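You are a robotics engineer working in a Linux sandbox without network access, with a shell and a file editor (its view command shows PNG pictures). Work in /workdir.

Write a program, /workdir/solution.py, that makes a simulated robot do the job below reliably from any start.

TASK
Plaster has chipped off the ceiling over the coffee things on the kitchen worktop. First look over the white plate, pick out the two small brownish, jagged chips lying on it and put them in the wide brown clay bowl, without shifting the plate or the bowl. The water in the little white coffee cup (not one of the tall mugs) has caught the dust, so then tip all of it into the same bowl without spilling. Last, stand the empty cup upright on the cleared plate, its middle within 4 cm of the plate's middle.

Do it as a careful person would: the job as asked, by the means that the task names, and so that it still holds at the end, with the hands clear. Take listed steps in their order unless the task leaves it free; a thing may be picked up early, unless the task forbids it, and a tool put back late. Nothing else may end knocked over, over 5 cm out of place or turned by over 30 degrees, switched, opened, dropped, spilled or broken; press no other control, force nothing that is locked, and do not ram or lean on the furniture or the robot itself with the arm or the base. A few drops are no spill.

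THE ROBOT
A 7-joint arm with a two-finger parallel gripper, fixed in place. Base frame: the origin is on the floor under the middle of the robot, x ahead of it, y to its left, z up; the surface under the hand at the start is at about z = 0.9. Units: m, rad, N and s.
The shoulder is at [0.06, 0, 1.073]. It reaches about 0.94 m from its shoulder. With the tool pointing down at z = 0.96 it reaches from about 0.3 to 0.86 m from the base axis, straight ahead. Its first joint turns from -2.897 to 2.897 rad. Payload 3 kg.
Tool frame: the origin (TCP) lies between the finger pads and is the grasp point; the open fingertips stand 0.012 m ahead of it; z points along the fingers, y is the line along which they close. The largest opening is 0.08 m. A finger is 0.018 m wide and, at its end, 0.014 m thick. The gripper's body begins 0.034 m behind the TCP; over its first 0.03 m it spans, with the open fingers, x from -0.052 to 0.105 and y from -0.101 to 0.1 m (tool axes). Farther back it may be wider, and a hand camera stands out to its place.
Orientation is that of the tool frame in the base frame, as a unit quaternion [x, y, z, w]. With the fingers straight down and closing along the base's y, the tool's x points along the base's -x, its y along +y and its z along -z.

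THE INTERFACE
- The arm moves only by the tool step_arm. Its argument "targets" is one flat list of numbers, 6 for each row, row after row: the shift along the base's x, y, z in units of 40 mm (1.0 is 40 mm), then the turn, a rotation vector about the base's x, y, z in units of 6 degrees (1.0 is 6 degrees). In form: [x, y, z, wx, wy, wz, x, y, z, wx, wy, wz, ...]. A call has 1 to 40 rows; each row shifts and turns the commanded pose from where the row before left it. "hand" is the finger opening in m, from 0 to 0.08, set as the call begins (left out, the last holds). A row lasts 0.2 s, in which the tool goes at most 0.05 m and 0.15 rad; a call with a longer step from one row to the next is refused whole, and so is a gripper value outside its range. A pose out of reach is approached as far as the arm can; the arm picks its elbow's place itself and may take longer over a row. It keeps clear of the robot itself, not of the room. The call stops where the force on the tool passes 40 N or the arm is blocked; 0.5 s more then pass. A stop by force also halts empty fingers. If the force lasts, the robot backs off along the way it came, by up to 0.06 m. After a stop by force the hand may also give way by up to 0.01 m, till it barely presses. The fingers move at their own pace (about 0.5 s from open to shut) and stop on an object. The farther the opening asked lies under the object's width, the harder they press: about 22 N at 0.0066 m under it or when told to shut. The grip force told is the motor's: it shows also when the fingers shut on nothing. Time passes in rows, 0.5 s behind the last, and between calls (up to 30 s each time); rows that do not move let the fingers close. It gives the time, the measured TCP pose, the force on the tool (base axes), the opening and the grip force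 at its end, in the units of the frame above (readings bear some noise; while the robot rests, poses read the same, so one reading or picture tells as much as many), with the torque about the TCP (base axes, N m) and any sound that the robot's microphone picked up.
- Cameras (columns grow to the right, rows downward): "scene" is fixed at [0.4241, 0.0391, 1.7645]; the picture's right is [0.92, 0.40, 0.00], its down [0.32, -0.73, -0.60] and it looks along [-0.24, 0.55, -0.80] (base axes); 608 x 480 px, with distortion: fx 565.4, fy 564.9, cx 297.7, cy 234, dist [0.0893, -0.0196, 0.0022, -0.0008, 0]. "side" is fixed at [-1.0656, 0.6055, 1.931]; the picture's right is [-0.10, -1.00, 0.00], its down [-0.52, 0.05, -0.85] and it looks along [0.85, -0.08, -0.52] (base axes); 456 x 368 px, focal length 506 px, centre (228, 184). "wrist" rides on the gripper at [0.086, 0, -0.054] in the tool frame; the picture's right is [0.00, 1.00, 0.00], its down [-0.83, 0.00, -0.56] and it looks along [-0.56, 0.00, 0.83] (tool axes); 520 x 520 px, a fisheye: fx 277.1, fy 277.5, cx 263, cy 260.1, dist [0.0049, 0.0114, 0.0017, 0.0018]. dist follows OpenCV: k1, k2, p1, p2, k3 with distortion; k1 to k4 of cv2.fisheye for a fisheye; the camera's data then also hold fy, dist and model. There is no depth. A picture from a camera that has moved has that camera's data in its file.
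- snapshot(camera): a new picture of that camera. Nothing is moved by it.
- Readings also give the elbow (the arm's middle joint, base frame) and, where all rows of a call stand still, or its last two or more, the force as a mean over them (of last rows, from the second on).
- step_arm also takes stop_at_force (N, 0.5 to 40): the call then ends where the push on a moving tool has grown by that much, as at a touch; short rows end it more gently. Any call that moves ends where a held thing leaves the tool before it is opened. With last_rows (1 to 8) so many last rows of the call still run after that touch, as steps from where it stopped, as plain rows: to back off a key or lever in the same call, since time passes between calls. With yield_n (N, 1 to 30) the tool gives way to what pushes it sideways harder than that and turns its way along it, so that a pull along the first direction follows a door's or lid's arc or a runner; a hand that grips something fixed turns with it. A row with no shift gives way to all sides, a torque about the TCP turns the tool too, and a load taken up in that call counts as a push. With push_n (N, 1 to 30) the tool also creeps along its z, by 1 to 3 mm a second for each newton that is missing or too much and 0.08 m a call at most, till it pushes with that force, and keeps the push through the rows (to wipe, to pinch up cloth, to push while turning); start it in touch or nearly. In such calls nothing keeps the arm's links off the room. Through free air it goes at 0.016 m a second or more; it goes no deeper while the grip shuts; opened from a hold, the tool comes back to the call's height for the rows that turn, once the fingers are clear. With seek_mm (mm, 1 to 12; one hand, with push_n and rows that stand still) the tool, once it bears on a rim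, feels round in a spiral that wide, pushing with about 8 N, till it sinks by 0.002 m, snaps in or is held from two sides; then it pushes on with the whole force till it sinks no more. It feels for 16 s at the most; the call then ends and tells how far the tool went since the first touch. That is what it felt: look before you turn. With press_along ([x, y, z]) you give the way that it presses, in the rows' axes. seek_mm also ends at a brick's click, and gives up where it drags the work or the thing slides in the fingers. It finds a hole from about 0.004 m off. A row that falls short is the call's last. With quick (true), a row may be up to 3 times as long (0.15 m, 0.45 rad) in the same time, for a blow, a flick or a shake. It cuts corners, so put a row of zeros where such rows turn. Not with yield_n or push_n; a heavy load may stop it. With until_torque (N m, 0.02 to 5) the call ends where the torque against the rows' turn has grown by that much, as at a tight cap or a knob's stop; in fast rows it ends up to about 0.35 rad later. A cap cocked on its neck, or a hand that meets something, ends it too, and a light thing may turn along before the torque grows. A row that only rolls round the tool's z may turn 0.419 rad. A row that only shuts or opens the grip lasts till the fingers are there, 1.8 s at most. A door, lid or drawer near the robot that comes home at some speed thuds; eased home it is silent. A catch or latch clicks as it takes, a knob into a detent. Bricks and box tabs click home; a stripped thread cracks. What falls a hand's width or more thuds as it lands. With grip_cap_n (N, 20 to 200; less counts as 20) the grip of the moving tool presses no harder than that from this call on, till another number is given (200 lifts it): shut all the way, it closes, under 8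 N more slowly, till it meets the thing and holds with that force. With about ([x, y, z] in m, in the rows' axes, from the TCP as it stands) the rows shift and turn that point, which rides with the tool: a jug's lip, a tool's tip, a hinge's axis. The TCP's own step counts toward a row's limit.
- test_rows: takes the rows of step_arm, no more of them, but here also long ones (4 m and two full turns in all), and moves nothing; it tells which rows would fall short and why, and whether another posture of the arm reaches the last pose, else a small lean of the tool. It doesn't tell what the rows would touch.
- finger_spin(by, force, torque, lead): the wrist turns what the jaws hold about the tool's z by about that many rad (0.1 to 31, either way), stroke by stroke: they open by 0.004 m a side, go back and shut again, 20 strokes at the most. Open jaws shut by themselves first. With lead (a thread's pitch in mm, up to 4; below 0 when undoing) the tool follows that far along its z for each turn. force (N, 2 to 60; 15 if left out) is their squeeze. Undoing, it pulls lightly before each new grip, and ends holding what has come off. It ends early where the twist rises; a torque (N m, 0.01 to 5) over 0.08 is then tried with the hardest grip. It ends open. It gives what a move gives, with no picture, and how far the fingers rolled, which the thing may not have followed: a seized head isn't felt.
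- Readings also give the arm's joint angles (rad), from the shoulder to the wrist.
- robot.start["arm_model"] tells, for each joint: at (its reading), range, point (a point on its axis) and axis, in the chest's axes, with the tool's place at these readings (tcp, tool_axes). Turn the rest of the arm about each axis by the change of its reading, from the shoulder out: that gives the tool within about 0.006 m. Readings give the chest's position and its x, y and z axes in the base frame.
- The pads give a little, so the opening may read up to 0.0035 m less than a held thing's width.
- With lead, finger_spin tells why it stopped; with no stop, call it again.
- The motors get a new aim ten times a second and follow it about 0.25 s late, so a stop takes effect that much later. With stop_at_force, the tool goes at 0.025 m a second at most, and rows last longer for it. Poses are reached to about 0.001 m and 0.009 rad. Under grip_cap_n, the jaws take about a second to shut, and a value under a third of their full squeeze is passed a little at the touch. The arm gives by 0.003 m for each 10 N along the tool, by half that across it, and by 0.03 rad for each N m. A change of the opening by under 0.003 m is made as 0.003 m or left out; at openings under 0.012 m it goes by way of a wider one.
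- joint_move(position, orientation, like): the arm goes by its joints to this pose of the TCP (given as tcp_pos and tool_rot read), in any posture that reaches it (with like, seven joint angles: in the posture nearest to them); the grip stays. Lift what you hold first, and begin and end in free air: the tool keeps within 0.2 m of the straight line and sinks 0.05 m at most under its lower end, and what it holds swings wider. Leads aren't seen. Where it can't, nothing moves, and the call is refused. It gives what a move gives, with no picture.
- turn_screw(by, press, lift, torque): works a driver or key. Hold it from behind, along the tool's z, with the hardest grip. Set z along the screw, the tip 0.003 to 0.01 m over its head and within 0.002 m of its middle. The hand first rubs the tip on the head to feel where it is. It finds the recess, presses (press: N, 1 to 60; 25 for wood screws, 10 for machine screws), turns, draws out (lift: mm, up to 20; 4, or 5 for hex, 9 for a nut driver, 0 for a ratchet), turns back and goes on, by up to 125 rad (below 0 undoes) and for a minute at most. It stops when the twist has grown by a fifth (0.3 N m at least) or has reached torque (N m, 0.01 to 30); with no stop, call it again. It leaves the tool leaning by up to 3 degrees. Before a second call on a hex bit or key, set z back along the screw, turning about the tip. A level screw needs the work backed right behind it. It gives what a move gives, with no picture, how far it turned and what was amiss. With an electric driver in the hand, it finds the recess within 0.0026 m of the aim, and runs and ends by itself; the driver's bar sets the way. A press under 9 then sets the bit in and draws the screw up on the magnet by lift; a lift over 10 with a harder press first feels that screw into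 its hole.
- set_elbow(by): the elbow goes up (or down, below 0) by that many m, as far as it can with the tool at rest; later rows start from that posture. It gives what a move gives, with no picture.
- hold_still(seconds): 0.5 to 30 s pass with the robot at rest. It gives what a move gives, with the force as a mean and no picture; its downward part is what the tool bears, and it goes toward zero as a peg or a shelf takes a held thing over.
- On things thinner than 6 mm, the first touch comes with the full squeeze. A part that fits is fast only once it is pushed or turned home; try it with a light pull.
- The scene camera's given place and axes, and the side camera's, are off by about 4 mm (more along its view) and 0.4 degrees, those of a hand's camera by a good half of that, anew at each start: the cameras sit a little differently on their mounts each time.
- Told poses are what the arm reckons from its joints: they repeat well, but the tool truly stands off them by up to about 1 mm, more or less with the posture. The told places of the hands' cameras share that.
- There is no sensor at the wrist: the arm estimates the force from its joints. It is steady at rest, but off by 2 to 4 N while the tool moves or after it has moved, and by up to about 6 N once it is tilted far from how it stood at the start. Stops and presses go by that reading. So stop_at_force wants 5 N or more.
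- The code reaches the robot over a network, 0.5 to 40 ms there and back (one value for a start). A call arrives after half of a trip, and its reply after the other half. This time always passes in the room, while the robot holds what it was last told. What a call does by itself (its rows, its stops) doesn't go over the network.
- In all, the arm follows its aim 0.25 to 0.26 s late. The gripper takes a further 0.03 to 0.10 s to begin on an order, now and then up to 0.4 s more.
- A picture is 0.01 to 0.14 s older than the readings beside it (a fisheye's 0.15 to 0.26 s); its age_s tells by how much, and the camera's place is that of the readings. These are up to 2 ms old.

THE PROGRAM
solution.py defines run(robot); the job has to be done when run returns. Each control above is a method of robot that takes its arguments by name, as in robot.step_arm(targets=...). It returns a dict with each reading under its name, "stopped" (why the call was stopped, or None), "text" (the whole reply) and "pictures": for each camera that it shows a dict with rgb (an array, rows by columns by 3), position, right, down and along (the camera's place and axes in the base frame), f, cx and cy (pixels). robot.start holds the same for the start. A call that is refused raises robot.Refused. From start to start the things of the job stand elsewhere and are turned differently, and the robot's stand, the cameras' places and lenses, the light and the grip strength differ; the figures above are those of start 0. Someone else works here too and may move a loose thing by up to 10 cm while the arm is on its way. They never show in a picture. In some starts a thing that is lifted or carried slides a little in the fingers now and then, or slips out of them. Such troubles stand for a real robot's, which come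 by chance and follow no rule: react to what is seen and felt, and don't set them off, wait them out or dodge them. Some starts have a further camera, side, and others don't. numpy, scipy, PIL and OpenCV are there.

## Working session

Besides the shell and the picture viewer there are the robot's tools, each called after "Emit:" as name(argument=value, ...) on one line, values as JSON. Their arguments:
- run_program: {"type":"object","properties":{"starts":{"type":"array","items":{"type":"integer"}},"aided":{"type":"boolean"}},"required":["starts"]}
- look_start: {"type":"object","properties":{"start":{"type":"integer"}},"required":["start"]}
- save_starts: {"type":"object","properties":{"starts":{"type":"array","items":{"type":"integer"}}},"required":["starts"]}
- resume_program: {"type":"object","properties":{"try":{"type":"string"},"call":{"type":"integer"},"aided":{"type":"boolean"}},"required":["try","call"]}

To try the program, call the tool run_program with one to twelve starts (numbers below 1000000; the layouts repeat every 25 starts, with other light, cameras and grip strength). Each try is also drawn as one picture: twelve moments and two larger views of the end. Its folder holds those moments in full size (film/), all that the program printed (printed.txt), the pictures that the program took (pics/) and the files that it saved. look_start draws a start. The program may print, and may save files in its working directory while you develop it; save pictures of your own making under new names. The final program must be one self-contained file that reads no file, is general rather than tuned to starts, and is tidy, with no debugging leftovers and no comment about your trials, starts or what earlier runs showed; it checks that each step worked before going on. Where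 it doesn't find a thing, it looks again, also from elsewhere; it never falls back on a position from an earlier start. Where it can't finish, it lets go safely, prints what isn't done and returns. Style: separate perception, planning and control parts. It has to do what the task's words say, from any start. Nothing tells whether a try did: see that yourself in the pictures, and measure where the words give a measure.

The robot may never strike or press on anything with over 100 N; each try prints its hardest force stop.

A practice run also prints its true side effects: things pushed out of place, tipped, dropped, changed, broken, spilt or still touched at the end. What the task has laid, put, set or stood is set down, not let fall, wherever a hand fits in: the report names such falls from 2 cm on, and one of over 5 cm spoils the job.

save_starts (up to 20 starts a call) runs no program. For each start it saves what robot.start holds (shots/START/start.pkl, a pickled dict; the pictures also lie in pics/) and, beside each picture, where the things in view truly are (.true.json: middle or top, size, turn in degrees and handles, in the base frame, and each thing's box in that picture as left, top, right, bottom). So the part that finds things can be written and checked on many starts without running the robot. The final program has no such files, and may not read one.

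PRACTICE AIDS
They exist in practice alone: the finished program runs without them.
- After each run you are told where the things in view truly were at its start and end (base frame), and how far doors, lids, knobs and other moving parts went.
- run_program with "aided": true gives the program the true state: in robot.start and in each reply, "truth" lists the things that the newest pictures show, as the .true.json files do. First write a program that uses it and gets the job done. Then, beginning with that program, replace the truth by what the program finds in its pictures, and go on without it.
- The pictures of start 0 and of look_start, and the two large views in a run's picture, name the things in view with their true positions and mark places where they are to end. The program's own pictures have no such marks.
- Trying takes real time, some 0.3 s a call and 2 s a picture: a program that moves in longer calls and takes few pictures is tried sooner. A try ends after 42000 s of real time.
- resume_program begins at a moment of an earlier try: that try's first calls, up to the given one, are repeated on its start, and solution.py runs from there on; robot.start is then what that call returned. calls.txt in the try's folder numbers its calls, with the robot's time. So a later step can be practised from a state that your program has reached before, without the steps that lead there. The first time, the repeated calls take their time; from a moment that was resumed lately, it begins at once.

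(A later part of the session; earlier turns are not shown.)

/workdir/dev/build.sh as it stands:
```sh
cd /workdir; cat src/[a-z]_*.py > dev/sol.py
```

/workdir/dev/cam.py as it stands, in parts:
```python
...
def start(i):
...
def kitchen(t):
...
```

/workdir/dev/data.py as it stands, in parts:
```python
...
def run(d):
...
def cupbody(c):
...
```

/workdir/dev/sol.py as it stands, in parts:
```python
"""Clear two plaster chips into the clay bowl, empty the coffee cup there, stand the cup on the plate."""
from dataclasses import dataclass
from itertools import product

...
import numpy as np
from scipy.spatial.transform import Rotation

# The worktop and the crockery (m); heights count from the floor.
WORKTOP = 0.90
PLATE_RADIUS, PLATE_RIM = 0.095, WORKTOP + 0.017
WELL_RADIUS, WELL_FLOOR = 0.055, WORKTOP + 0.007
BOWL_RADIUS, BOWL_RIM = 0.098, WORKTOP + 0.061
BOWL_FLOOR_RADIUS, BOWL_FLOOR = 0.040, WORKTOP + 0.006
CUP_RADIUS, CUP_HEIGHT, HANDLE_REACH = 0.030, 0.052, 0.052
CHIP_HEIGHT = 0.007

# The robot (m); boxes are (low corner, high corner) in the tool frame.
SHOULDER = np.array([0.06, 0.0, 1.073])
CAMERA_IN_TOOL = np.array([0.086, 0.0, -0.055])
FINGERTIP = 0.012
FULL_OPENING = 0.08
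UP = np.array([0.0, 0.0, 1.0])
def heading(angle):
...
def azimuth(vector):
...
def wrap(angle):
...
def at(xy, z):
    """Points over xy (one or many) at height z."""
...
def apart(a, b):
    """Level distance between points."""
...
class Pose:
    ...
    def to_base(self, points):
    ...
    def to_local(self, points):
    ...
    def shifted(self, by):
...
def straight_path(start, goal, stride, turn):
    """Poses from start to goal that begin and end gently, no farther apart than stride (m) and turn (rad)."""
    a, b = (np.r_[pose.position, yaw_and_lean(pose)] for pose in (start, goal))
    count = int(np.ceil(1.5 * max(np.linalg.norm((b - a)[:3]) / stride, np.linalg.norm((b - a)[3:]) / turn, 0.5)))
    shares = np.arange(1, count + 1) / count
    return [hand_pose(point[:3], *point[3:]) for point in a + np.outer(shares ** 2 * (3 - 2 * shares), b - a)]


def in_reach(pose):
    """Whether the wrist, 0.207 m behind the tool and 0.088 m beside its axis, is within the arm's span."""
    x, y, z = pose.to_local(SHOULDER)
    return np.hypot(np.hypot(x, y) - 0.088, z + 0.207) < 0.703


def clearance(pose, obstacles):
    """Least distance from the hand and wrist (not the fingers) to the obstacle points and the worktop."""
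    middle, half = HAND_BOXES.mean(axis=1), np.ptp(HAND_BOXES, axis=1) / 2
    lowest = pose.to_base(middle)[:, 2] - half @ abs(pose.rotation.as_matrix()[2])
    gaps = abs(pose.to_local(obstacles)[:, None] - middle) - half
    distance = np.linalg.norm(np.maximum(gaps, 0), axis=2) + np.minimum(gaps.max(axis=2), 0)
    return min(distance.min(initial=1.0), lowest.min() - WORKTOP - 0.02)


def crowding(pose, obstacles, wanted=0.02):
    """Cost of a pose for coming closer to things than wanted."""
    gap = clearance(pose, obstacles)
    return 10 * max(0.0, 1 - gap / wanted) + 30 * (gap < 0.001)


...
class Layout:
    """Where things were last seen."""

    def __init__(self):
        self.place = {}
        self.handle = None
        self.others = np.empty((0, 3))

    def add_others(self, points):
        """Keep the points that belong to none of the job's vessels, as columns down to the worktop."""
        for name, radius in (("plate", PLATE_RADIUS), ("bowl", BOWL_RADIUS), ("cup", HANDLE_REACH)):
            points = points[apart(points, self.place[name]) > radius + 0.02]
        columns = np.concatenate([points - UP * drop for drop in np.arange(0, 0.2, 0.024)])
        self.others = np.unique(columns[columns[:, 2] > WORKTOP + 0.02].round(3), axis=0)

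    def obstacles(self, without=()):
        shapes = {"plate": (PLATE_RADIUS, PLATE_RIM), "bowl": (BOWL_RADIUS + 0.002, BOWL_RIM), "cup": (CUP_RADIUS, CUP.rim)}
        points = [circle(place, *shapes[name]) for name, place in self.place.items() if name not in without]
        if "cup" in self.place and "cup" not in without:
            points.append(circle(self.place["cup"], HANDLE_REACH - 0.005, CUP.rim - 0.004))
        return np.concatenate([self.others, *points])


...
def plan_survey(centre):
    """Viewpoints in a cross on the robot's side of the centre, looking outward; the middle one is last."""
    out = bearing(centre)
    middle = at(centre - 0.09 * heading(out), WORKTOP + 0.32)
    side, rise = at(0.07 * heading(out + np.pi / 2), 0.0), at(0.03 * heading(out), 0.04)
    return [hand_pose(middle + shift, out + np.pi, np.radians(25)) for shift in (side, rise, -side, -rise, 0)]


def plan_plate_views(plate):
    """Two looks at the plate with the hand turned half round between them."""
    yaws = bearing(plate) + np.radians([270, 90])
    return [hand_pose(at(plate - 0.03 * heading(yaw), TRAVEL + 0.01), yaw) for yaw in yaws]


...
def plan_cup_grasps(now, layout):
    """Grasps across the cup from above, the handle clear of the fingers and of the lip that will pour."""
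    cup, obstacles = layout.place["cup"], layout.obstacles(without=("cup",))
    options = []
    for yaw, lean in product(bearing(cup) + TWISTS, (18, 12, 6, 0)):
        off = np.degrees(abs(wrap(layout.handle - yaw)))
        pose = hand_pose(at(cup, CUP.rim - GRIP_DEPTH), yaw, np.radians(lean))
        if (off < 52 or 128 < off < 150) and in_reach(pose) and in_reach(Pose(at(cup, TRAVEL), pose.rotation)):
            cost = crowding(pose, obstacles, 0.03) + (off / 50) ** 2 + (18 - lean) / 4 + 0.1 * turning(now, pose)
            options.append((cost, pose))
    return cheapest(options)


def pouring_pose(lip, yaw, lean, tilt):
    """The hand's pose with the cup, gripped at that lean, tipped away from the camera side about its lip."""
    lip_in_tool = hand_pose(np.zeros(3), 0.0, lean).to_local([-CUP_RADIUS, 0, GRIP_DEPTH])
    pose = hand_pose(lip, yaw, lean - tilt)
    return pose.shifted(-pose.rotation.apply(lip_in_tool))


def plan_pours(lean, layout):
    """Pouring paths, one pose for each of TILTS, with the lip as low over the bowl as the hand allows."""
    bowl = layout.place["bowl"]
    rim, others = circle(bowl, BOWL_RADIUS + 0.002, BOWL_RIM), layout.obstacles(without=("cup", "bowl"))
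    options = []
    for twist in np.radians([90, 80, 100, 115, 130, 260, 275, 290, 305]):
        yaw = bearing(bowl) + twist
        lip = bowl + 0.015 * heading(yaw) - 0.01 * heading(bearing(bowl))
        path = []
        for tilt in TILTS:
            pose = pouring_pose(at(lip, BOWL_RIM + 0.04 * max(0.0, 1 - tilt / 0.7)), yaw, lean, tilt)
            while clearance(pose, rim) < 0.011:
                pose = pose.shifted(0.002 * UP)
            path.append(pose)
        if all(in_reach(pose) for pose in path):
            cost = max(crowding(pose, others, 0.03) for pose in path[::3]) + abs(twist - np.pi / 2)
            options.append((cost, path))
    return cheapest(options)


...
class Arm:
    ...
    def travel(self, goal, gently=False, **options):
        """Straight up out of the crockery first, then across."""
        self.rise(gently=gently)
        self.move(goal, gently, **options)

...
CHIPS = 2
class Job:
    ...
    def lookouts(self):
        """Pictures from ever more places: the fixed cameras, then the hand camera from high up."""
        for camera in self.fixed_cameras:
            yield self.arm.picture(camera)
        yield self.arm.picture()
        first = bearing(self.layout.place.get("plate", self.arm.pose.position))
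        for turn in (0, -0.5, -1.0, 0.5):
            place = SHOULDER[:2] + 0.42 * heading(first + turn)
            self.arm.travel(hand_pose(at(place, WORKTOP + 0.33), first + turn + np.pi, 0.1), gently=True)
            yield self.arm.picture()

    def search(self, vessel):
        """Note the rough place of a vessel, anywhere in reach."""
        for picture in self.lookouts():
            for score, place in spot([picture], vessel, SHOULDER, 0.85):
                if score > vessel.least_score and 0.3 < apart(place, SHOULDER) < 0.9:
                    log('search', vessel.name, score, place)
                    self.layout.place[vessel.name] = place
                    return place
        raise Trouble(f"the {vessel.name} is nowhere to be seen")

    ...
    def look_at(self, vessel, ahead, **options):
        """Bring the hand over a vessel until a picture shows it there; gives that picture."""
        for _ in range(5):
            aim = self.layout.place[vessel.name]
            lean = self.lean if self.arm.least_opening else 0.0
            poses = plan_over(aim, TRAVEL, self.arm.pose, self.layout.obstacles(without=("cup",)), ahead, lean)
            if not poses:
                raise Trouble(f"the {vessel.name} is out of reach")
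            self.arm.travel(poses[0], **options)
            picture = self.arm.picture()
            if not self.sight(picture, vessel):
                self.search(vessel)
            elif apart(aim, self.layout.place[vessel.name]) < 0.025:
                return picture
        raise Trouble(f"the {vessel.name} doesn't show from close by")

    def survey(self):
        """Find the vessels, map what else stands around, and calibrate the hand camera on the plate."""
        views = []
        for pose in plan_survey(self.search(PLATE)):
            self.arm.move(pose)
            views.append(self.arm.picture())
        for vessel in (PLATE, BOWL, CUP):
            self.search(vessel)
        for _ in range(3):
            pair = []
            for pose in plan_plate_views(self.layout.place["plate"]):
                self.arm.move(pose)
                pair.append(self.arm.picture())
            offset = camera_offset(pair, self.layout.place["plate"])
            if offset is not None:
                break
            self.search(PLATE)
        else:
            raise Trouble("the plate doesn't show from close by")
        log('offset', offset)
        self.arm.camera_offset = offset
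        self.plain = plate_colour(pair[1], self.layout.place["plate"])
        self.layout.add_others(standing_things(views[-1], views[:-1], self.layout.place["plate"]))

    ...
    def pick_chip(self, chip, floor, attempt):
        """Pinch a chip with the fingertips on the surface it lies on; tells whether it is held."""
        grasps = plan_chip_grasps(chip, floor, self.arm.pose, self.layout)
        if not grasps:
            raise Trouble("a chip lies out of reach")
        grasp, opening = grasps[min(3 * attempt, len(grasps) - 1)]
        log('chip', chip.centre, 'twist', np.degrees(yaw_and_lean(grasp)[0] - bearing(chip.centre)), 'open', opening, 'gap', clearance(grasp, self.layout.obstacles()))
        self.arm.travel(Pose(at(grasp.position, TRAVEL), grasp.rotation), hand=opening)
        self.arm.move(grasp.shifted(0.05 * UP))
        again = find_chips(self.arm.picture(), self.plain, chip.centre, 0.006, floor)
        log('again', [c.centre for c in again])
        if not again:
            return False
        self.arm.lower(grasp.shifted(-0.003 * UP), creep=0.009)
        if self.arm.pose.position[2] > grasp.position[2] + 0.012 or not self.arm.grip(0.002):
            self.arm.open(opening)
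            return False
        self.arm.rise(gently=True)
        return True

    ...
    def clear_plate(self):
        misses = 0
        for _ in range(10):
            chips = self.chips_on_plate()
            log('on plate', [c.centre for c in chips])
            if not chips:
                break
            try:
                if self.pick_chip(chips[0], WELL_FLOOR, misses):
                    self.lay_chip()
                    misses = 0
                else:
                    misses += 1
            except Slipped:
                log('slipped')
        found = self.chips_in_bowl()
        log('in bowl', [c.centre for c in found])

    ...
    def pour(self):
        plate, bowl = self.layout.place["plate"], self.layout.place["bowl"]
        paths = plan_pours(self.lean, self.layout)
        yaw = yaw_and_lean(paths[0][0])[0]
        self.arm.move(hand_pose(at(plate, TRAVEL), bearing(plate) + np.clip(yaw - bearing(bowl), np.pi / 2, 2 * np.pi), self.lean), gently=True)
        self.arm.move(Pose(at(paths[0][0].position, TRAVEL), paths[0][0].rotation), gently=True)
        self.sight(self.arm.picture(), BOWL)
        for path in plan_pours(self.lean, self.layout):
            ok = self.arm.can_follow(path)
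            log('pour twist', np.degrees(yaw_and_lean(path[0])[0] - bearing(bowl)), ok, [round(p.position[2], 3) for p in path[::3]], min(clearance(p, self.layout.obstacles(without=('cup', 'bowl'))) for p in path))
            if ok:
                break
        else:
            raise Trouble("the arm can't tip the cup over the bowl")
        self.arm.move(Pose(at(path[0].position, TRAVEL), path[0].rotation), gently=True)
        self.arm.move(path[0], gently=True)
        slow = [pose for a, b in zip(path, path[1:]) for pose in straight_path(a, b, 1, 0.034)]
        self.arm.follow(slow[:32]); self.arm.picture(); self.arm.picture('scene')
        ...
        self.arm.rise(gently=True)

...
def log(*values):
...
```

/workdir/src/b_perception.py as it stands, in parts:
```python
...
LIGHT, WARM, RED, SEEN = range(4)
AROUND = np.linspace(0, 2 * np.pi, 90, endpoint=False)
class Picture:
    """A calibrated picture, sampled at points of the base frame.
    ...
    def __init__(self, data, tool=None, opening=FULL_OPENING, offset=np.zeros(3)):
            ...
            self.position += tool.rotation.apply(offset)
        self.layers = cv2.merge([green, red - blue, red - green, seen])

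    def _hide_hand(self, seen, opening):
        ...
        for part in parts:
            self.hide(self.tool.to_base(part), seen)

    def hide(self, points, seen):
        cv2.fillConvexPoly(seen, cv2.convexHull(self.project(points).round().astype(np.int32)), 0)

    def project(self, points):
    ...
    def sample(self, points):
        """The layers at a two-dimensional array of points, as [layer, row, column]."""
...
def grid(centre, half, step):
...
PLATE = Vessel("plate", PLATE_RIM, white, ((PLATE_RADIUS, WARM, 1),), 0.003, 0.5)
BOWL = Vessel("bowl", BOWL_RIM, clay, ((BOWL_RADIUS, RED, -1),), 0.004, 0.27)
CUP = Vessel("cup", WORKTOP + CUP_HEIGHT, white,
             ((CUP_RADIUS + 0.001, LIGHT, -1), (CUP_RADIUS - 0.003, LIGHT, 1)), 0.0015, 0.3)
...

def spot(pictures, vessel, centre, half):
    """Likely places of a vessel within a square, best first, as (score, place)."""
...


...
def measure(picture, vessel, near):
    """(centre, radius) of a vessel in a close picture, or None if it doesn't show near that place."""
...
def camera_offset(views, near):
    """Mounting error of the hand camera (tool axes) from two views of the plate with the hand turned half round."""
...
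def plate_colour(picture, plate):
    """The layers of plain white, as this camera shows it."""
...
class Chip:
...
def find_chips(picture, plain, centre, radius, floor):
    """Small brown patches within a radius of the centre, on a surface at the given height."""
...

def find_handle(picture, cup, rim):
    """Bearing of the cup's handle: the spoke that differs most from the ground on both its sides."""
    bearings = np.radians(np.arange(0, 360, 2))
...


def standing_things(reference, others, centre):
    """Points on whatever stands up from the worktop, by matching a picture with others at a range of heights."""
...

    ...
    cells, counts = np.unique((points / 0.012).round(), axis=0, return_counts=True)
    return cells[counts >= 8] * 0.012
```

```bash
cd /workdir; python3 - <<'E'
import re
p='src/a_head.py'; s=open(p).read()
s=s.replace("from dataclasses import dataclass\n","from dataclasses import dataclass, replace\n")
s=s.replace("from scipy.spatial.transform import Rotation\n","from scipy.spatial import cKDTree\nfrom scipy.spatial.transform import Rotation\n")
s=s.replace("WELL_RADIUS, WELL_FLOOR = 0.055, WORKTOP + 0.007","WELL_RADIUS, WELL_FLOOR = 0.056, WORKTOP + 0.008")
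s=s.replace("BOWL_RADIUS, BOWL_RIM = 0.098, WORKTOP + 0.061\nBOWL_FLOOR_RADIUS, BOWL_FLOOR = 0.040, WORKTOP + 0.006\n","BOWL_RADIUS, BOWL_RIM, BOWL_FLOOR = 0.098, WORKTOP + 0.061, WORKTOP + 0.006\n")
s=s.replace("CHIP_HEIGHT = 0.007\n","CHIPS, CHIP_HEIGHT = 2, 0.007\n")
s=s.replace("# The robot (m); boxes are (low corner, high corner) in the tool frame.","# The robot (m).")
s=s.replace("CAMERA_IN_TOOL = np.array([0.086, 0.0, -0.055])\n","")
open(p,'w').write(s)
p='src/b_perception.py'; s=open(p).read()
s=s.replace("""    return cells[counts >= 8] * 0.012
""","""    points = cells[counts >= 8] * 0.012
    return points[cKDTree(points).query_ball_point(points, 0.03, return_length=True) >= 5]
""")
s=s.replace("""        self.layers = cv2.merge""","""        self.layers = cv2.merge""")
s=s.replace("""            self.hide(self.tool.to_base(part), seen)

    def hide(self, points, seen):
        cv2.fillConvexPoly(seen, cv2.convexHull(self.project(points).round().astype(np.int32)), 0)
""","""            corners = self.project(self.tool.to_base(part)).round().astype(np.int32)
            cv2.fillConvexPoly(seen, cv2.convexHull(corners), 0)
""")
s=s.replace("""def find_handle(picture, cup, rim):""","""def water_share(picture, plain, cup, rim):
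    \"\"\"Share of the cup's mouth that shows the blue of water.\"\"\"
    places = grid(cup, CUP_RADIUS, 0.001)
    warm = picture.sample(at(places, rim))[WARM] - plain[WARM]
    return float(np.mean(warm[apart(places, cup) < CUP_RADIUS - 0.005] < -0.05))


def find_handle(picture, cup, rim):""")
s=s.replace('''"""Bearing of the cup's handle: the spoke that differs most from the ground on both its sides."""''','''"""Direction of the cup's handle, the spoke that stands out most from the ground, and by how much it does."""''')
open(p,'w').write(s)
E
cat > src/c_planning.py <<'E'


# ------------------------------------------------------------------ planning

TRAVEL = WORKTOP + 0.13             # tool height at which the hand passes over cups, mugs and the bowl
GRIP_DEPTH = 0.013                  # of the finger pads under the cup's rim
TWISTS = np.radians(np.arange(80, 371, 5))      # hand yaws the last joint allows, counted from the arm's bearing
TILTS = np.radians(np.arange(0, 126, 5))        # of the cup as it pours
ANY_LEAN = (0.0, -0.2, 0.2, -0.4)
HAND_BOXES = np.array([                         # low and high corners in the tool frame, without the fingers
    [[-0.032, -0.102, -0.100], [0.032, 0.102, -0.034]],
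    [[0.060, -0.016, -0.075], [0.105, 0.016, -0.040]],
    [[-0.052, -0.016, -0.064], [-0.030, 0.016, -0.034]],
    [[-0.046, -0.050, -0.160], [0.046, 0.050, -0.100]],
    [[-0.055, -0.090, -0.290], [0.055, 0.090, -0.160]],
])


def bearing(position):
    return azimuth(np.asarray(position)[:2] - SHOULDER[:2])


def hand_pose(position, yaw, lean=0.0, roll=0.0):
    """Fingers down with the camera side toward yaw; a lean lowers the camera side, a roll one finger."""
    return Pose(np.asarray(position, float), Rotation.from_euler("ZXY", [yaw, np.pi + roll, -lean]))


def hand_angles(pose):
    """Yaw, lean and roll of a hand pose, the yaw unwound into the range of the last joint."""
    x, y, z = pose.rotation.as_matrix().T
    seam = bearing(pose.position) + np.pi / 4
    yaw = seam + (azimuth(y) + np.pi / 2 - seam) % (2 * np.pi)
    return np.array([yaw, np.arctan2(-x[2], -z[2]), -np.arcsin(y[2])])


def twist(pose):
    return hand_angles(pose)[0] - bearing(pose.position)


def overhead(pose):
    return Pose(at(pose.position, max(pose.position[2], TRAVEL)), pose.rotation)


def between(start, goal, shares):
    a, b = (np.r_[pose.position, hand_angles(pose)] for pose in (start, goal))
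    return [hand_pose(point[:3], *point[3:]) for point in a + np.outer(shares, b - a)]


def straight_path(start, goal, stride, turn):
    """Poses from start to goal that begin and end gently, no farther apart than stride (m) and turn (rad)."""
    length = np.linalg.norm(goal.position - start.position)
    angle = np.linalg.norm(hand_angles(goal) - hand_angles(start))
    count = int(np.ceil(1.5 * max(length / stride, angle / turn, 0.5)))
    shares = np.arange(1, count + 1) / count
    return between(start, goal, shares ** 2 * (3 - 2 * shares))


def in_reach(pose):
    """Whether the wrist, 0.207 m behind the tool and 0.088 m beside its axis, is within the arm's span."""
    x, y, z = pose.to_local(SHOULDER)
    return np.hypot(np.hypot(x, y) - 0.088, z + 0.207) < 0.703


def approachable(pose):
    """Whether the arm can hold the pose and come down on it from travel height."""
    return TWISTS[0] - 0.05 <= twist(pose) <= TWISTS[-1] + 0.05 and in_reach(pose) and in_reach(overhead(pose))


def clearance(pose, obstacles):
    """Least distance from the hand and wrist (not the fingers) to the obstacle points and the worktop."""
    middle, half = HAND_BOXES.mean(axis=1), np.ptp(HAND_BOXES, axis=1) / 2
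    lowest = pose.to_base(middle)[:, 2] - half @ abs(pose.rotation.as_matrix()[2])
    gaps = abs(pose.to_local(obstacles)[:, None] - middle) - half
    distance = np.linalg.norm(np.maximum(gaps, 0), axis=2) + np.minimum(gaps.max(axis=2), 0)
    return min(distance.min(initial=1.0), lowest.min() - WORKTOP - 0.02)


def lifted_clear(pose, obstacles, gap):
    """The pose, raised as far as it takes to clear the obstacles."""
    while clearance(pose, obstacles) < gap:
        pose = pose.shifted(0.001 * UP)
    return pose


def crowding(pose, obstacles, wanted=0.03):
    """Cost of a pose for coming closer to things than wanted."""
    gap = clearance(pose, obstacles)
    return 10 * max(0.0, 1 - gap / wanted) + 30 * (gap < 0.001)


def effort(now, pose):
    """Cost of a pose for the turn that it takes and for bringing the last joint near an end."""
    cramp = max(0.0, abs(twist(pose) - TWISTS.mean()) - np.radians(110))
    return 0.3 * abs(hand_angles(pose)[0] - hand_angles(now)[0]) + 3 * cramp


def cheapest(options):
    """The plans of (cost, plan) pairs, the cheapest first."""
    return [plan for _, plan in sorted(options, key=lambda option: option[0])]


def circle(centre, radius, z):
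    return at(centre + radius * heading(AROUND).T, z)


class Layout:
    """Where things were last seen."""

    def __init__(self):
        self.place = {}
        self.others = np.empty((0, 3))

    def ground(self, points):
        """Height of the plate, or of the worktop beside it, under the points."""
        radius = apart(points, self.place["plate"])
        profile = np.interp(radius, (WELL_RADIUS, PLATE_RADIUS), (WELL_FLOOR, PLATE_RIM))
        return np.where(radius < PLATE_RADIUS, profile, WORKTOP)

    def standing(self, vessel):
        """The vessel with its rim as high as it is at its place."""
        if vessel.name == "cup" and "cup" in self.place:
            return replace(vessel, rim=float(self.ground(self.place["cup"])) + CUP_HEIGHT)
        return vessel

    def add_others(self, points):
        """Keep the points that belong to none of the job's vessels, as columns down to the worktop."""
        for name, radius in (("plate", PLATE_RADIUS), ("bowl", BOWL_RADIUS), ("cup", HANDLE_REACH)):
            points = points[apart(points, self.place[name]) > radius + 0.02]
        columns = np.concatenate([points - UP * drop for drop in np.arange(0, 0.2, 0.024)])
        self.others = np.unique(columns[columns[:, 2] > WORKTOP + 0.02].round(3), axis=0)

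    def rim(self, vessel):
        radius = HANDLE_REACH if vessel.name == "cup" else vessel.edges[0][0] + 0.002
        return circle(self.place[vessel.name], radius, self.standing(vessel).rim)

    def obstacles(self, without=()):
        rims = [self.rim(vessel) for vessel in (PLATE, BOWL, CUP) if vessel.name in self.place and vessel not in without]
        return np.concatenate([self.others, *rims])


def plan_survey(centre):
    """Viewpoints in a cross on the robot's side of the centre, looking outward; the middle one is last."""
    out = bearing(centre)
    middle = at(centre - 0.09 * heading(out), WORKTOP + 0.32)
    side, rise = at(0.07 * heading(out + np.pi / 2), 0.0), at(0.03 * heading(out), 0.04)
    return [hand_pose(middle + shift, out + np.pi, np.radians(25)) for shift in (side, rise, -side, -rise, 0)]


def plan_plate_views(plate):
    """Two looks at the plate with the hand turned half round between them."""
    yaws = bearing(plate) + np.radians([270, 90])
    return [hand_pose(at(plate - 0.03 * heading(yaw), TRAVEL + 0.01), yaw) for yaw in yaws]


def plan_route(now, goal, layout):
    """Waypoints to the goal: none, unless the hand has to do its turning over the plate for lack of room."""
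    def room(route):
        poses = [pose for leg in zip([now, *route], route) for pose in between(*leg, np.linspace(0.1, 0.9, 9))]
        return min(0.02, *(clearance(pose, layout.others) for pose in poses))

    over_plate = [hand_pose(at(layout.place["plate"], TRAVEL), bearing(layout.place["plate"]) + twist(pose),
                            *hand_angles(pose)[1:]) for pose in (now, goal)]
    return max([goal], [*over_plate, goal], key=room)


def plan_over(target, z, now, obstacles, ahead=0.0, leans=ANY_LEAN):
    """Poses with a target that far ahead of the fingers on the camera side, best first."""
    for lean in leans:
        options = []
        for yaw in bearing(target) + TWISTS:
            pose = hand_pose(at(target - ahead * heading(yaw), z), yaw, lean)
            if approachable(pose):
                options.append((crowding(pose, obstacles) + effort(now, pose), pose))
        if options:
            return cheapest(options)
    return []


def plan_chip_grasps(chip, margin, now, layout):
    """(pose, opening) pairs that close across the chip's narrow side, with the fingertips flush with the ground."""
    obstacles, options = layout.obstacles(), []
    for yaw, shift in product(bearing(chip.centre) + TWISTS, (-0.003, 0.0, 0.003)):
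        across = heading(yaw - np.pi / 2)
        spread = (chip.outline - chip.centre) @ across
        centre = chip.centre + across * (spread.max() + spread.min()) / 2 + shift * heading(yaw)
        opening = np.ptp(spread) + margin
        tips = np.array([(x, side * (opening / 2 + y), FINGERTIP)
                         for x, side, y in product((-0.009, 0.009), (-1, 1), (0.0, 0.012))])
        heights = layout.ground(hand_pose(at(centre, 0.0), yaw).to_base(tips))
        slope = np.clip(np.linalg.lstsq(tips, heights, rcond=None)[0][:2], -0.3, 0.3)
        pose = hand_pose(at(centre, 0.0), yaw, *-np.arctan(slope))
        pose = pose.shifted(-pose.rotation.apply([0, 0, FINGERTIP]))
        level = (layout.ground(pose.to_base(tips)) - pose.to_base(tips)[:, 2]).max()
        pose = pose.shifted(level * UP)
        if approachable(pose):
            misfit = opening + 2 * (level - layout.ground(centre)) + 0.2 * abs(shift)
            options.append((1000 * misfit + crowding(pose, obstacles, 0.012) + effort(now, pose), (pose, opening)))
    return cheapest(options)


def plan_release(lying, now, layout):
    """Poses with the fingers deep in the bowl, beside the chips lying there, and the palm just clear of its rim."""
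    bowl = layout.place["bowl"]
    spots = bowl + grid((0, 0), 0.018, 0.006).reshape(-1, 2)
    room = np.min([apart(spots, chip.centre) for chip in lying] + [np.full(len(spots), 0.03)], axis=0)
    stretch = np.maximum(apart(spots, SHOULDER) - 0.755, 0)
    best = spots[np.argmax(room - 0.3 * apart(spots, bowl) - stretch)]
    poses = plan_over(best, BOWL_RIM - 0.032, now, layout.obstacles(without=(BOWL,)))
    return [lifted_clear(pose, layout.rim(BOWL), 0.0035) for pose in poses[:1]]


def plan_cup_grasps(handle, now, layout):
    """Grasps across the cup from above, the handle clear of the fingers and of the lip that will pour."""
    place = at(layout.place["cup"], layout.standing(CUP).rim - GRIP_DEPTH)
    obstacles, options = layout.obstacles(without=(CUP,)), []
    for yaw, lean in product(bearing(place) + TWISTS, (18, 12, 6, 0)):
        off = np.degrees(abs(wrap(handle - yaw)))
        pose = hand_pose(place, yaw, np.radians(lean))
        if (off < 52 or 128 < off < 150) and approachable(pose):
            options.append((crowding(pose, obstacles) + (off / 50) ** 2 + (18 - lean) / 4 + effort(now, pose), pose))
    return cheapest(options)


def pouring_pose(lip, yaw, lean, tilt):
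    """The hand's pose with the cup, gripped at that lean, tipped away from the camera side about its lip."""
    lip_in_tool = hand_pose(np.zeros(3), 0.0, lean).to_local([-CUP_RADIUS, 0, GRIP_DEPTH])
    pose = hand_pose(lip, yaw, lean - tilt)
    return pose.shifted(-pose.rotation.apply(lip_in_tool))


def plan_pours(lean, layout):
    """Pouring paths, one pose for each of TILTS, with the lip as low over the bowl as the hand allows."""
    bowl, rim, others = layout.place["bowl"], layout.rim(BOWL), layout.obstacles(without=(CUP, BOWL))
    options = []
    for turn in np.radians([90, 80, 100, 115, 130, 260, 275, 290, 305]):
        yaw = bearing(bowl) + turn
        lip = bowl + 0.015 * heading(yaw) - 0.01 * heading(bearing(bowl))
        heights = BOWL_RIM + 0.04 * np.maximum(1 - TILTS / 0.7, 0)
        path = [lifted_clear(pouring_pose(at(lip, z), yaw, lean, tilt), rim, 0.011) for z, tilt in zip(heights, TILTS)]
        if all(in_reach(pose) for pose in (overhead(path[0]), *path)):
            options.append((max(crowding(pose, others) for pose in path[::3]) + abs(turn - np.pi / 2), path))
    return cheapest(options)
E
cat > src/d_control.py <<'E'


# ------------------------------------------------------------------- control

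MOST_ROWS = 40
CREEP = 0.009                       # the last stretch before an expected touch, taken a millimetre a row


class Trouble(Exception):
    """A step can't be done."""


class Slipped(Trouble):
    """The held thing has left the fingers."""


@dataclass
class Hold:
    """How a thing was gripped, and the opening under which it is gone."""
    grasp: Pose
    least_opening: float


class Arm:
    """Moves the hand, and keeps the newest readings."""

    def __init__(self, robot):
        self.robot = robot
        self.reading = robot.start
        self.hold = None
        self.camera_offset = np.zeros(3)

    @property
    def pose(self):
        return Pose(np.array(self.reading["tcp_pos"], float), Rotation.from_quat(self.reading["tool_rot"]))

    @property
    def opening(self):
        return self.reading["gripper_width"]

    def picture(self, camera="wrist"):
        data = self.robot.snapshot(camera=camera)["pictures"][camera]
        return Picture(data, self.pose, self.opening, self.camera_offset) if camera == "wrist" else Picture(data)

    def _rows(self, poses):
        return [float(value) for a, b in zip([self.pose, *poses], poses) for value in (
            *(b.position - a.position) / 0.04, *(b.rotation * a.rotation.inv()).as_rotvec() / np.radians(6))]

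    def can_follow(self, poses):
        return "fall short" not in self.robot.test_rows(targets=self._rows(poses))["text"]

    def is_at(self, goal):
        return (np.linalg.norm(self.pose.position - goal.position) < 0.005
                and (goal.rotation * self.pose.rotation.inv()).magnitude() < 0.05)

    def follow(self, poses, **options):
        """One row for each pose; tells whether they all ran."""
        for first in range(0, len(poses), MOST_ROWS):
            self.reading = self.robot.step_arm(targets=self._rows(poses[first:first + MOST_ROWS]), **options)
            log('  rows', len(poses), self.reading['tcp_pos'], 'err', np.round((self.pose.position - poses[min(first + 40, len(poses)) - 1].position) * 1000, 1), 'F', self.reading['contact_force'], 'w', self.opening, self.reading['gripper_force'], 'q', self.reading['joint angles'], 'el', self.reading['elbow'], self.reading['stopped'] or '')
            if self.hold and self.opening < self.hold.least_opening:
                self.hold = None
                raise Slipped("it keeps slipping out of the fingers")
            if self.reading["stopped"]:
                return False
        return True

    def move(self, goal, gently=False, **options):
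        """A straight move that ends at rest, so that a picture taken next matches the readings."""
        stride, turn = (0.022, 0.11) if gently else (0.045, 0.13)
        for _ in range(4):
            path = straight_path(self.pose, goal, stride, turn)
            if len(path) > MOST_ROWS - 2:
                self.move(path[len(path) // 2], gently, **options)
                continue
            self.follow(path + [goal] * 2, **options)
            if self.is_at(goal):
                return
        raise Trouble("the arm doesn't get where it has to go")

    def rise(self):
        if self.pose.position[2] < TRAVEL - 0.006:
            self.move(overhead(self.pose), gently=True)

    def lower(self, goal, overshoot=0.0):
        """Feel the way down to the goal, or that far past it; gives the height over the goal where this ended.

        The force reading drifts while the arm moves, so an early stop counts only if it comes again.
        """
        creep, stop = CREEP, np.inf
        for _ in range(5):
            height = self.pose.position[2] - goal.position[2]
            heights = np.r_[np.arange(height - 0.005, creep, -0.005), np.arange(min(creep, height), -overshoot, -0.001)]
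            free = self.follow([goal.shifted(UP * z) for z in (*heights, -overshoot)], stop_at_force=5)
            height = self.pose.position[2] - goal.position[2]
            if free or height < 0.002 or abs(height - stop) < 0.002:
                break
            creep, stop = max(CREEP, height + 0.004), height
            self.follow([self.pose.shifted(0.004 * UP)] * 2)
        return height

    def grip(self, force, least_opening):
        """Shut the fingers with that force; tells whether they hold something at least that wide."""
        self.follow([self.pose] * 6, hand=0.0, grip_cap_n=force)
        if self.opening > least_opening:
            self.hold = Hold(self.pose, least_opening)
        return self.hold is not None

    def open(self, opening):
        self.hold = None
        self.follow([self.pose] * 3, hand=opening)

    def tip(self, path, seconds):
        """Slowly along a pouring path, wait at its end, and come back; tells whether the end was reached."""
        slow = [pose for leg in zip(path, path[1:]) for pose in between(*leg, (1 / 3, 2 / 3, 1))]
        reached = self.follow(slow) and self.is_at(path[-1])
        if reached:
            self.reading = self.robot.hold_still(seconds=seconds)
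            log('tipped', self.picture() and self.picture('scene') and '')
        last = int(np.argmin([(pose.rotation * self.pose.rotation.inv()).magnitude() for pose in path]))
        self.move(path[last], gently=True)
        self.follow(path[last::-1])
        return reached
E
cat > src/e_job.py <<'E'


# ------------------------------------------------------------------- the job

CHIP_FORCE, CUP_FORCE = 20, 30      # N; plaster crumbles in a hard grip


def first(plans, trouble):
    if not plans:
        raise Trouble(trouble)
    return plans[0]


class Job:
    def __init__(self, robot):
        self.arm = Arm(robot)
        self.layout = Layout()
        self.fixed_cameras = [name for name in robot.start["pictures"] if name != "wrist"]
        self.plain = None           # the plate's white in the hand camera
        self.overview = None        # the worktop as it was at the beginning
        self.cup_lean = None        # of the hand against the cup, while it has it
        self.pours = 0

    # Getting about and looking

    @property
    def has_cup(self):
        return self.arm.hold is not None and self.cup_lean is not None

    def travel(self, goal, **options):
        """Straight up out of the crockery first, then across."""
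        self.arm.rise()
        for waypoint in plan_route(self.arm.pose, goal, self.layout):
            self.arm.move(waypoint, gently=self.arm.hold is not None, **options)

    def lookouts(self):
        """Pictures from ever more places: the fixed cameras, then the hand camera from high up."""
        for camera in self.fixed_cameras:
            yield self.arm.picture(camera)
        yield self.arm.picture()
        middle = bearing(self.layout.place.get("plate", self.arm.pose.position))
        lean = self.cup_lean if self.has_cup else 0.3
        self.arm.rise()
        for turn in (0, -0.5, -1.0, 0.5):
            place = SHOULDER[:2] + 0.42 * heading(middle + turn)
            if self.arm.pose.position[2] < WORKTOP + 0.25:
                self.arm.move(Pose(at(place, self.arm.pose.position[2]), self.arm.pose.rotation), gently=True)
            self.arm.move(hand_pose(at(place, WORKTOP + 0.33), middle + turn + np.pi, lean), gently=True)
            yield self.arm.picture()
            yield self.arm.picture(self.fixed_cameras[0])

    def search(self, vessel, refuted=()):
        """Note the rough place of a vessel, anywhere in reach but at the places where it wasn't."""
        for picture in self.lookouts():
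            for score, place in spot([picture], vessel, SHOULDER, 0.85):
                new = all(apart(place, wrong) > 0.02 for wrong in refuted)
                if score > vessel.least_score and 0.3 < apart(place, SHOULDER) < 0.9 and new:
                    log('search', vessel.name, score, place)
                    self.layout.place[vessel.name] = place
                    return place
        raise Trouble(f"the {vessel.name} is nowhere to be seen")

    def sight(self, picture, vessel):
        """Measure a vessel in a close picture; gives how far it is from its last place, or None if it doesn't show."""
        last = self.layout.place[vessel.name]
        rim = measure(picture, self.layout.standing(vessel), last)
        if rim is None:
            return None
        self.layout.place[vessel.name] = rim[0]
        return apart(rim[0], last)

    def still_there(self, vessel, tolerance):
        shift = self.sight(self.arm.picture(), vessel)
        return shift is not None and shift < tolerance

    def look_at(self, vessel, ahead, **options):
        """Bring the hand over a vessel until a picture shows it there; gives that picture."""
        missed = []
        for _ in range(6):
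            aim = self.layout.place[vessel.name]
            leans = (self.cup_lean,) if self.has_cup else ANY_LEAN
            poses = plan_over(aim, TRAVEL, self.arm.pose, self.layout.others, ahead, leans)
            self.travel(first(poses, f"the {vessel.name} is out of reach"), **options)
            picture = self.arm.picture()
            shift = self.sight(picture, vessel)
            if shift is None:
                self.search(vessel, refuted=missed)
                missed.append(aim)
            elif shift < 0.025:
                return picture
        raise Trouble(f"the {vessel.name} doesn't show from close by")

    def survey(self):
        """Find the vessels, map what else stands around, and calibrate the hand camera on the plate."""
        views = []
        for pose in plan_survey(self.search(PLATE)):
            self.arm.move(pose)
            views.append(self.arm.picture())
        self.overview = views[-1]
        for vessel in (PLATE, BOWL, CUP):
            self.search(vessel)
        self.layout.add_others(standing_things(views[-1], views[:-1], self.layout.place["plate"]))
        for _ in range(3):
            pair = []
            for pose in plan_plate_views(self.layout.place["plate"]):
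                self.arm.move(pose)
                pair.append(self.arm.picture())
            offset = camera_offset(pair, self.layout.place["plate"])
            if offset is not None:
                log('offset', offset)
                self.sight(pair[1], PLATE)
                self.plain = plate_colour(pair[1], self.layout.place["plate"])
                self.arm.camera_offset = offset
                return
            self.search(PLATE)
        raise Trouble("the plate doesn't show from close by")

    # The chips

    def chips_on_plate(self):
        picture = self.look_at(PLATE, 0.03)
        return find_chips(picture, self.plain, self.layout.place["plate"], PLATE_RADIUS, WELL_FLOOR)

    def chips_in_bowl(self):
        picture = self.look_at(BOWL, 0.015)
        return find_chips(picture, self.plain, self.layout.place["bowl"], 0.07, BOWL_FLOOR)

    def stray_chips(self):
        return []

    def pick_chip(self, chip, margin):
        """Pinch a chip with the fingertips on the ground beside it; tells whether it is held."""
        grasp, opening = first(plan_chip_grasps(chip, margin, self.arm.pose, self.layout), "a chip lies out of reach")
        log('chip', chip.centre, 'twist', np.degrees(twist(grasp)), 'angles', np.degrees(hand_angles(grasp)), 'open', opening, 'z', grasp.position[2], 'gap', clearance(grasp, self.layout.obstacles()))
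        self.travel(overhead(grasp), hand=opening)
        self.arm.move(grasp.shifted(0.04 * UP))
        if not find_chips(self.arm.picture(), self.plain, chip.centre, 0.005, float(self.layout.ground(chip.centre))):
            log('EVENT chip not seen again')
            return False
        height = self.arm.lower(grasp, overshoot=0.004)
        log('touch', round(height * 1000, 1))
        if height < 0.002 and self.arm.grip(CHIP_FORCE, 0.002):
            self.arm.rise()
            return True
        log('EVENT chip missed')
        self.arm.open(opening)
        return False

    def lay_chip(self):
        """Lower the held chip into the bowl as far as the hand fits, and let go."""
        for _ in range(3):
            goal = first(plan_release(self.chips_in_bowl(), self.arm.pose, self.layout), "the bowl is out of reach")
            log('release', goal.position, np.degrees(hand_angles(goal)))
            self.travel(overhead(goal))
            self.arm.move(goal.shifted(0.06 * UP), gently=True)
            if self.still_there(BOWL, 0.01) and self.arm.lower(goal) < 0.006:
                self.arm.open(0.03)
                return
            log('EVENT release put off')
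        raise Trouble("the hand doesn't get into the bowl")

    def clear_plate(self):
        """Move chips until the plate is bare and the bowl has them all."""
        misses = laid = 0
        for _ in range(12):
            chips = self.chips_on_plate()
            log('on plate', [c.centre for c in chips])
            if not chips:
                in_bowl = len(self.chips_in_bowl())
                log('in bowl', in_bowl, laid)
                if in_bowl >= CHIPS:
                    return
                chips = self.stray_chips()
            if not chips:
                if in_bowl and laid >= CHIPS:
                    return
                raise Trouble("a chip is nowhere to be seen")
            try:
                if self.pick_chip(chips[misses // 2 % len(chips)], 0.012 + 0.003 * (misses % 3)):
                    self.lay_chip()
                    misses, laid = 0, laid + 1
                else:
                    misses += 1
            except Slipped:
                log('EVENT chip slipped')
                self.arm.rise()
        raise Trouble("a chip can't be picked up")

    # The cup

    def pick_cup(self, picture):
        """Grip the cup that the picture shows and lift it; tells whether it is held."""
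        handle, margin = find_handle(picture, self.layout.place["cup"], self.layout.standing(CUP).rim)
        grasp = first(plan_cup_grasps(handle, self.arm.pose, self.layout), "the cup is out of reach")
        log('handle', np.degrees(handle), margin, 'grasp', np.degrees(hand_angles(grasp)), 'twist', np.degrees(twist(grasp)), 'gap', clearance(grasp, self.layout.obstacles(without=(CUP,))))
        self.travel(overhead(grasp))
        if not self.still_there(CUP, 0.007):
            log('EVENT cup not there')
            return False
        self.arm.move(grasp.shifted(0.04 * UP))
        log('low check', measure(self.arm.picture(), self.layout.standing(CUP), self.layout.place['cup']), grasp.position)
        if self.arm.lower(grasp) < 0.004 and self.arm.grip(CUP_FORCE, 0.05):
            self.cup_lean = hand_angles(self.arm.pose)[1]
            self.arm.rise()
            return True
        log('EVENT cup missed')
        self.arm.open(FULL_OPENING)
        return False

    def pour(self):
        """Tip the held cup out over the bowl."""
        for _ in range(4):
            paths = plan_pours(self.cup_lean, self.layout)
            self.travel(overhead(first(paths, "the bowl is out of reach")[0]))
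            if not self.still_there(BOWL, 0.012):
                log('EVENT bowl not there')
                self.look_at(BOWL, 0.03)
                continue
            path = next((path for path in paths if self.arm.can_follow(path)), None)
            if path is None:
                break
            log('pour twist', np.degrees(twist(path[0])), [p is path for p in paths].index(True), [round(p.position[2], 3) for p in path[::3]], min(clearance(p, self.layout.obstacles(without=(CUP, BOWL))) for p in path))
            self.travel(overhead(path[0]))
            self.arm.move(path[0], gently=True)
            if self.still_there(BOWL, 0.015) and self.arm.tip(path, seconds=3):
                self.pours += 1
                return
            log('EVENT pour put off')
        raise Trouble("the arm can't tip the cup over the bowl")

    def stand_cup(self):
        """Set the held cup down in the middle of the plate."""
        for _ in range(3):
            self.look_at(PLATE, 0.04)
            poses = plan_over(self.layout.place["plate"], WELL_FLOOR + CUP_HEIGHT - GRIP_DEPTH, self.arm.pose,
                              self.layout.obstacles(without=(CUP,)), leans=(self.cup_lean,))
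            goal = first(poses, "the plate is out of reach")
            self.travel(overhead(goal))
            self.arm.move(goal.shifted(0.04 * UP), gently=True)
            height = self.arm.lower(goal, overshoot=0.012)
            log('set down', round(height * 1000, 1))
            self.layout.place["cup"] = goal.position[:2]
            self.arm.open(FULL_OPENING)
            return

    def empty_cup(self):
        """Handle the cup until it is seen standing empty on the plate."""
        for _ in range(8):
            self.cup_lean = None
            picture = self.look_at(CUP, 0.05, hand=FULL_OPENING)
            cup, rim = self.layout.place["cup"], self.layout.standing(CUP).rim
            wet = self.pours == 0 or water_share(picture, self.plain, cup, rim) > 0.5
            log('water', water_share(picture, self.plain, cup, rim), 'off plate', apart(cup, self.layout.place["plate"]))
            if not wet and apart(cup, self.layout.place["plate"]) < 0.025:
                return
            try:
                if self.pick_cup(picture):
                    if wet:
                        self.pour()
                    self.stand_cup()
            except Slipped:
                log('EVENT cup slipped')
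                self.arm.open(FULL_OPENING)
        raise Trouble("the cup doesn't come to stand empty on the plate")

    # Finishing

    def withdraw(self):
        """Put back what is still held, and take the hand away."""
        if self.arm.hold:
            grasp = self.arm.hold.grasp
            self.travel(overhead(grasp))
            self.arm.lower(grasp, overshoot=0.004)
            self.arm.open(FULL_OPENING if self.has_cup else 0.03)
        self.arm.rise()


def run(robot):
    job = Job(robot)
    steps = [(job.survey, "looking over the worktop"),
             (job.clear_plate, "putting the chips in the bowl"),
             (job.empty_cup, "emptying the cup and standing it on the plate")]
    try:
        while steps:
            steps[0][0]()
            steps.pop(0)
    except (Trouble, robot.Refused) as trouble:
        print(f"Stopped: {trouble}. Not done: {', '.join(name for _, name in steps)}.")
    try:
        job.withdraw()
    except (Trouble, robot.Refused) as trouble:
        print(f"The hand isn't clear: {trouble}.")
    log('bowl', job.look_at(BOWL, 0.015) and '')
E
sed -i 's/^@dataclass\nclass Vessel/X/' src/b_perception.py
sh dev/build.sh; cd dev; cat > t6.py <<'E'
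import sol as S, time
from cam import *
from data import cupbody
S.log=lambda *a:None
OB=[(0.117,0.27,.039,.994),(-0.045,0.335,.039,.994),(-0.13,0.37,.039,.994),(0.045,0.37,.039,.994),(-0.185,0.285,.027,.966),(0.245,0.30,.06,1.10)]
for i in range(25):
    s,t=start(i); R,o=kitchen(t); g=lambda n:[a for a in t if a['name']==n]
    L=S.Layout(); L.place=dict(plate=o[:2],bowl=np.array(g('clay bowl')[0]['centre'][:2]),cup=cupbody(g('coffee cup')[0]))
    L.add_others(np.concatenate([S.circle((R@[x,y,0]+o)[:2],r,z)[::4] for x,y,r,z in OB]))
    now=S.plan_plate_views(o[:2])[1]; t0=time.time()
    rel=S.plan_release([],now,L)[0]; rel2=S.plan_release([S.Chip(rel.position[:2],None)],now,L)[0]
    gr=S.plan_cup_grasps(np.radians(g('coffee cup')[0]['yaw']),now,L)[0]; lean=S.hand_angles(gr)[1]
    ps=S.plan_pours(lean,L)
    print(i,'rel z %.3f %.3f d %.3f lean %d'%(rel.position[2],rel2.position[2],S.apart(rel.position,rel2.position),np.degrees(S.hand_angles(rel2)[1])),'cup tw %d lean %d gap %.3f'%(np.degrees(S.twist(gr)),round(np.degrees(lean)),S.clearance(gr,L.obstacles(without=(S.CUP,)))),'pours',[int(round(np.degrees(S.twist(p[0])))) for p in ps[:4]],len(S.plan_route(S.overhead(gr),S.overhead(ps[0][0]),L)),'%.1fs'%(time.time()-t0))
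E
python3 t6.py
```

```text
0 rel z 0.931 0.931 d 0.025 lean 0 cup tw 320 lean 18 gap 0.013 pours [86, 96, 76, 279] 1 0.3s
1 rel z 0.931 0.931 d 0.025 lean 0 cup tw 115 lean 12 gap 0.036 pours [86, 96, 76, 111] 1 0.3s
2 rel z 0.931 0.931 d 0.025 lean 0 cup tw 215 lean 12 gap 0.036 pours [86, 77, 293, 279] 1 0.4s
3 rel z 0.931 0.931 d 0.025 lean 0 cup tw 215 lean 12 gap 0.036 pours [86, 76, 96, 293] 1 0.4s
4 rel z 0.931 0.931 d 0.025 lean 0 cup tw 100 lean 12 gap 0.036 pours [86, 76, 96, 111] 1 0.3s
5 rel z 0.931 0.931 d 0.017 lean 0 cup tw 305 lean 12 gap 0.034 pours [87, 278] 1 0.4s
6 rel z 0.931 0.931 d 0.025 lean 0 cup tw 340 lean 12 gap 0.036 pours [86, 76, 96, 279] 1 0.4s
7 rel z 0.931 0.931 d 0.025 lean 0 cup tw 279 lean 12 gap 0.036 pours [86, 76, 96, 111] 1 0.4s
8 rel z 0.931 0.931 d 0.025 lean 0 cup tw 345 lean 0 gap 0.025 pours [86, 96, 76, 264] 1 0.6s
9 rel z 0.931 0.931 d 0.025 lean 0 cup tw 164 lean 12 gap 0.036 pours [86, 76, 96, 111] 1 0.4s
10 rel z 0.931 0.931 d 0.025 lean 0 cup tw 145 lean 12 gap 0.036 pours [86, 76, 96, 293] 1 0.4s
11 rel z 0.931 0.931 d 0.025 lean 0 cup tw 159 lean 12 gap 0.036 pours [86, 76, 96, 279] 1 0.4s
12 rel z 0.931 0.931 d 0.025 lean 0 cup tw 210 lean 12 gap 0.036 pours [86, 77, 293, 279] 1 0.3s
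13 rel z 0.931 0.931 d 0.025 lean 0 cup tw 115 lean 12 gap 0.036 pours [86, 76, 96, 111] 1 0.4s
14 rel z 0.931 0.931 d 0.025 lean 0 cup tw 250 lean 12 gap 0.036 pours [86, 76, 96, 111] 1 0.4s
15 rel z 0.931 0.931 d 0.025 lean 0 cup tw 115 lean 12 gap 0.036 pours [86, 76, 96, 111] 1 0.4s
16 rel z 0.931 0.931 d 0.025 lean 0 cup tw 280 lean 12 gap 0.036 pours [87, 278] 1 0.3s
17 rel z 0.931 0.931 d 0.025 lean 0 cup tw 105 lean 12 gap 0.036 pours [86, 76, 96, 111] 1 0.3s
18 rel z 0.931 0.931 d 0.025 lean 0 cup tw 330 lean 18 gap 0.025 pours [86, 76, 96, 111] 1 0.3s
19 rel z 0.931 0.931 d 0.025 lean 0 cup tw 335 lean 12 gap 0.036 pours [86, 76, 96, 111] 1 0.4s
20 rel z 0.931 0.931 d 0.025 lean 0 cup tw 115 lean 12 gap 0.036 pours [86, 76, 96, 111] 1 0.4s
21 rel z 0.931 0.931 d 0.025 lean 0 cup tw 220 lean 12 gap 0.033 pours [86, 76, 96, 111] 1 0.4s
22 rel z 0.931 0.931 d 0.025 lean 0 cup tw 165 lean 12 gap 0.036 pours [86, 77, 96, 279] 1 0.3s
23 rel z 0.931 0.931 d 0.025 lean 0 cup tw 115 lean 12 gap 0.036 pours [86, 96, 76, 111] 1 0.4sTraceback (most recent call last):
  File "/workdir/dev/t6.py", line 14, in <module>
    print(i,'rel z %.3f %.3f d %.3f lean %d'%(rel.position[2],rel2.position[2],S.apart(rel.position,rel2.position),np.degrees(S.hand_angles(rel2)[1])),'cup tw %d lean %d gap %.3f'%(np.degrees(S.twist(gr)),round(np.degrees(lean)),S.clearance(gr,L.obstacles(without=(S.CUP,)))),'pours',[int(round(np.degrees(S.twist(p[0])))) for p in ps[:4]],len(S.plan_route(S.overhead(gr),S.overhead(ps[0][0]),L)),'%.1fs'%(time.time()-t0))
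                                                                                                                                                                                                                                                                                                                                                                                               ~~^^^
IndexError: list index out of range
```

```bash
cd /workdir; python3 - <<'E'
p='src/c_planning.py'; s=open(p).read()
old=s[s.index("    for turn in np.radians([90, 80, 100"):]
new='''    for turn, nearer in product(np.radians([95, 85, 105, 120, 135, 265, 280, 295, 310]), (0.01, 0.025, 0.04)):
        yaw = bearing(bowl) + turn
        lip = bowl + 0.015 * heading(yaw) - nearer * heading(bearing(bowl))
        heights = BOWL_RIM + 0.04 * np.maximum(1 - TILTS / 0.7, 0)
        path = [lifted_clear(pouring_pose(at(lip, z), yaw, lean, tilt), rim, 0.011) for z, tilt in zip(heights, TILTS)]
        if all(in_reach(pose) for pose in (overhead(path[0]), *path)):
            tightest = max(crowding(pose, others) for pose in path[::3])
            options.append((tightest + abs(turn - np.pi / 2) + 40 * nearer, path))
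    return cheapest(options)
'''
s=s.replace(old,new); open(p,'w').write(s)
E
sh dev/build.sh; cd dev; python3 t6.py 2>&1 | sed -n '1p;6p;17p;25p'; cp sol.py ../solution.py
```

```text
0 rel z 0.931 0.931 d 0.025 lean 0 cup tw 320 lean 18 gap 0.013 pours [91, 81, 101, 91] 1 0.6s
5 rel z 0.931 0.931 d 0.017 lean 0 cup tw 305 lean 12 gap 0.034 pours [82, 92, 82, 91] 1 0.9s
16 rel z 0.931 0.931 d 0.025 lean 0 cup tw 280 lean 12 gap 0.036 pours [82, 92, 82, 91] 1 0.8s
24 rel z 0.931 0.931 d 0.018 lean 0 cup tw 115 lean 12 gap 0.036 pours [82, 91, 82, 283] 1 0.8s
```

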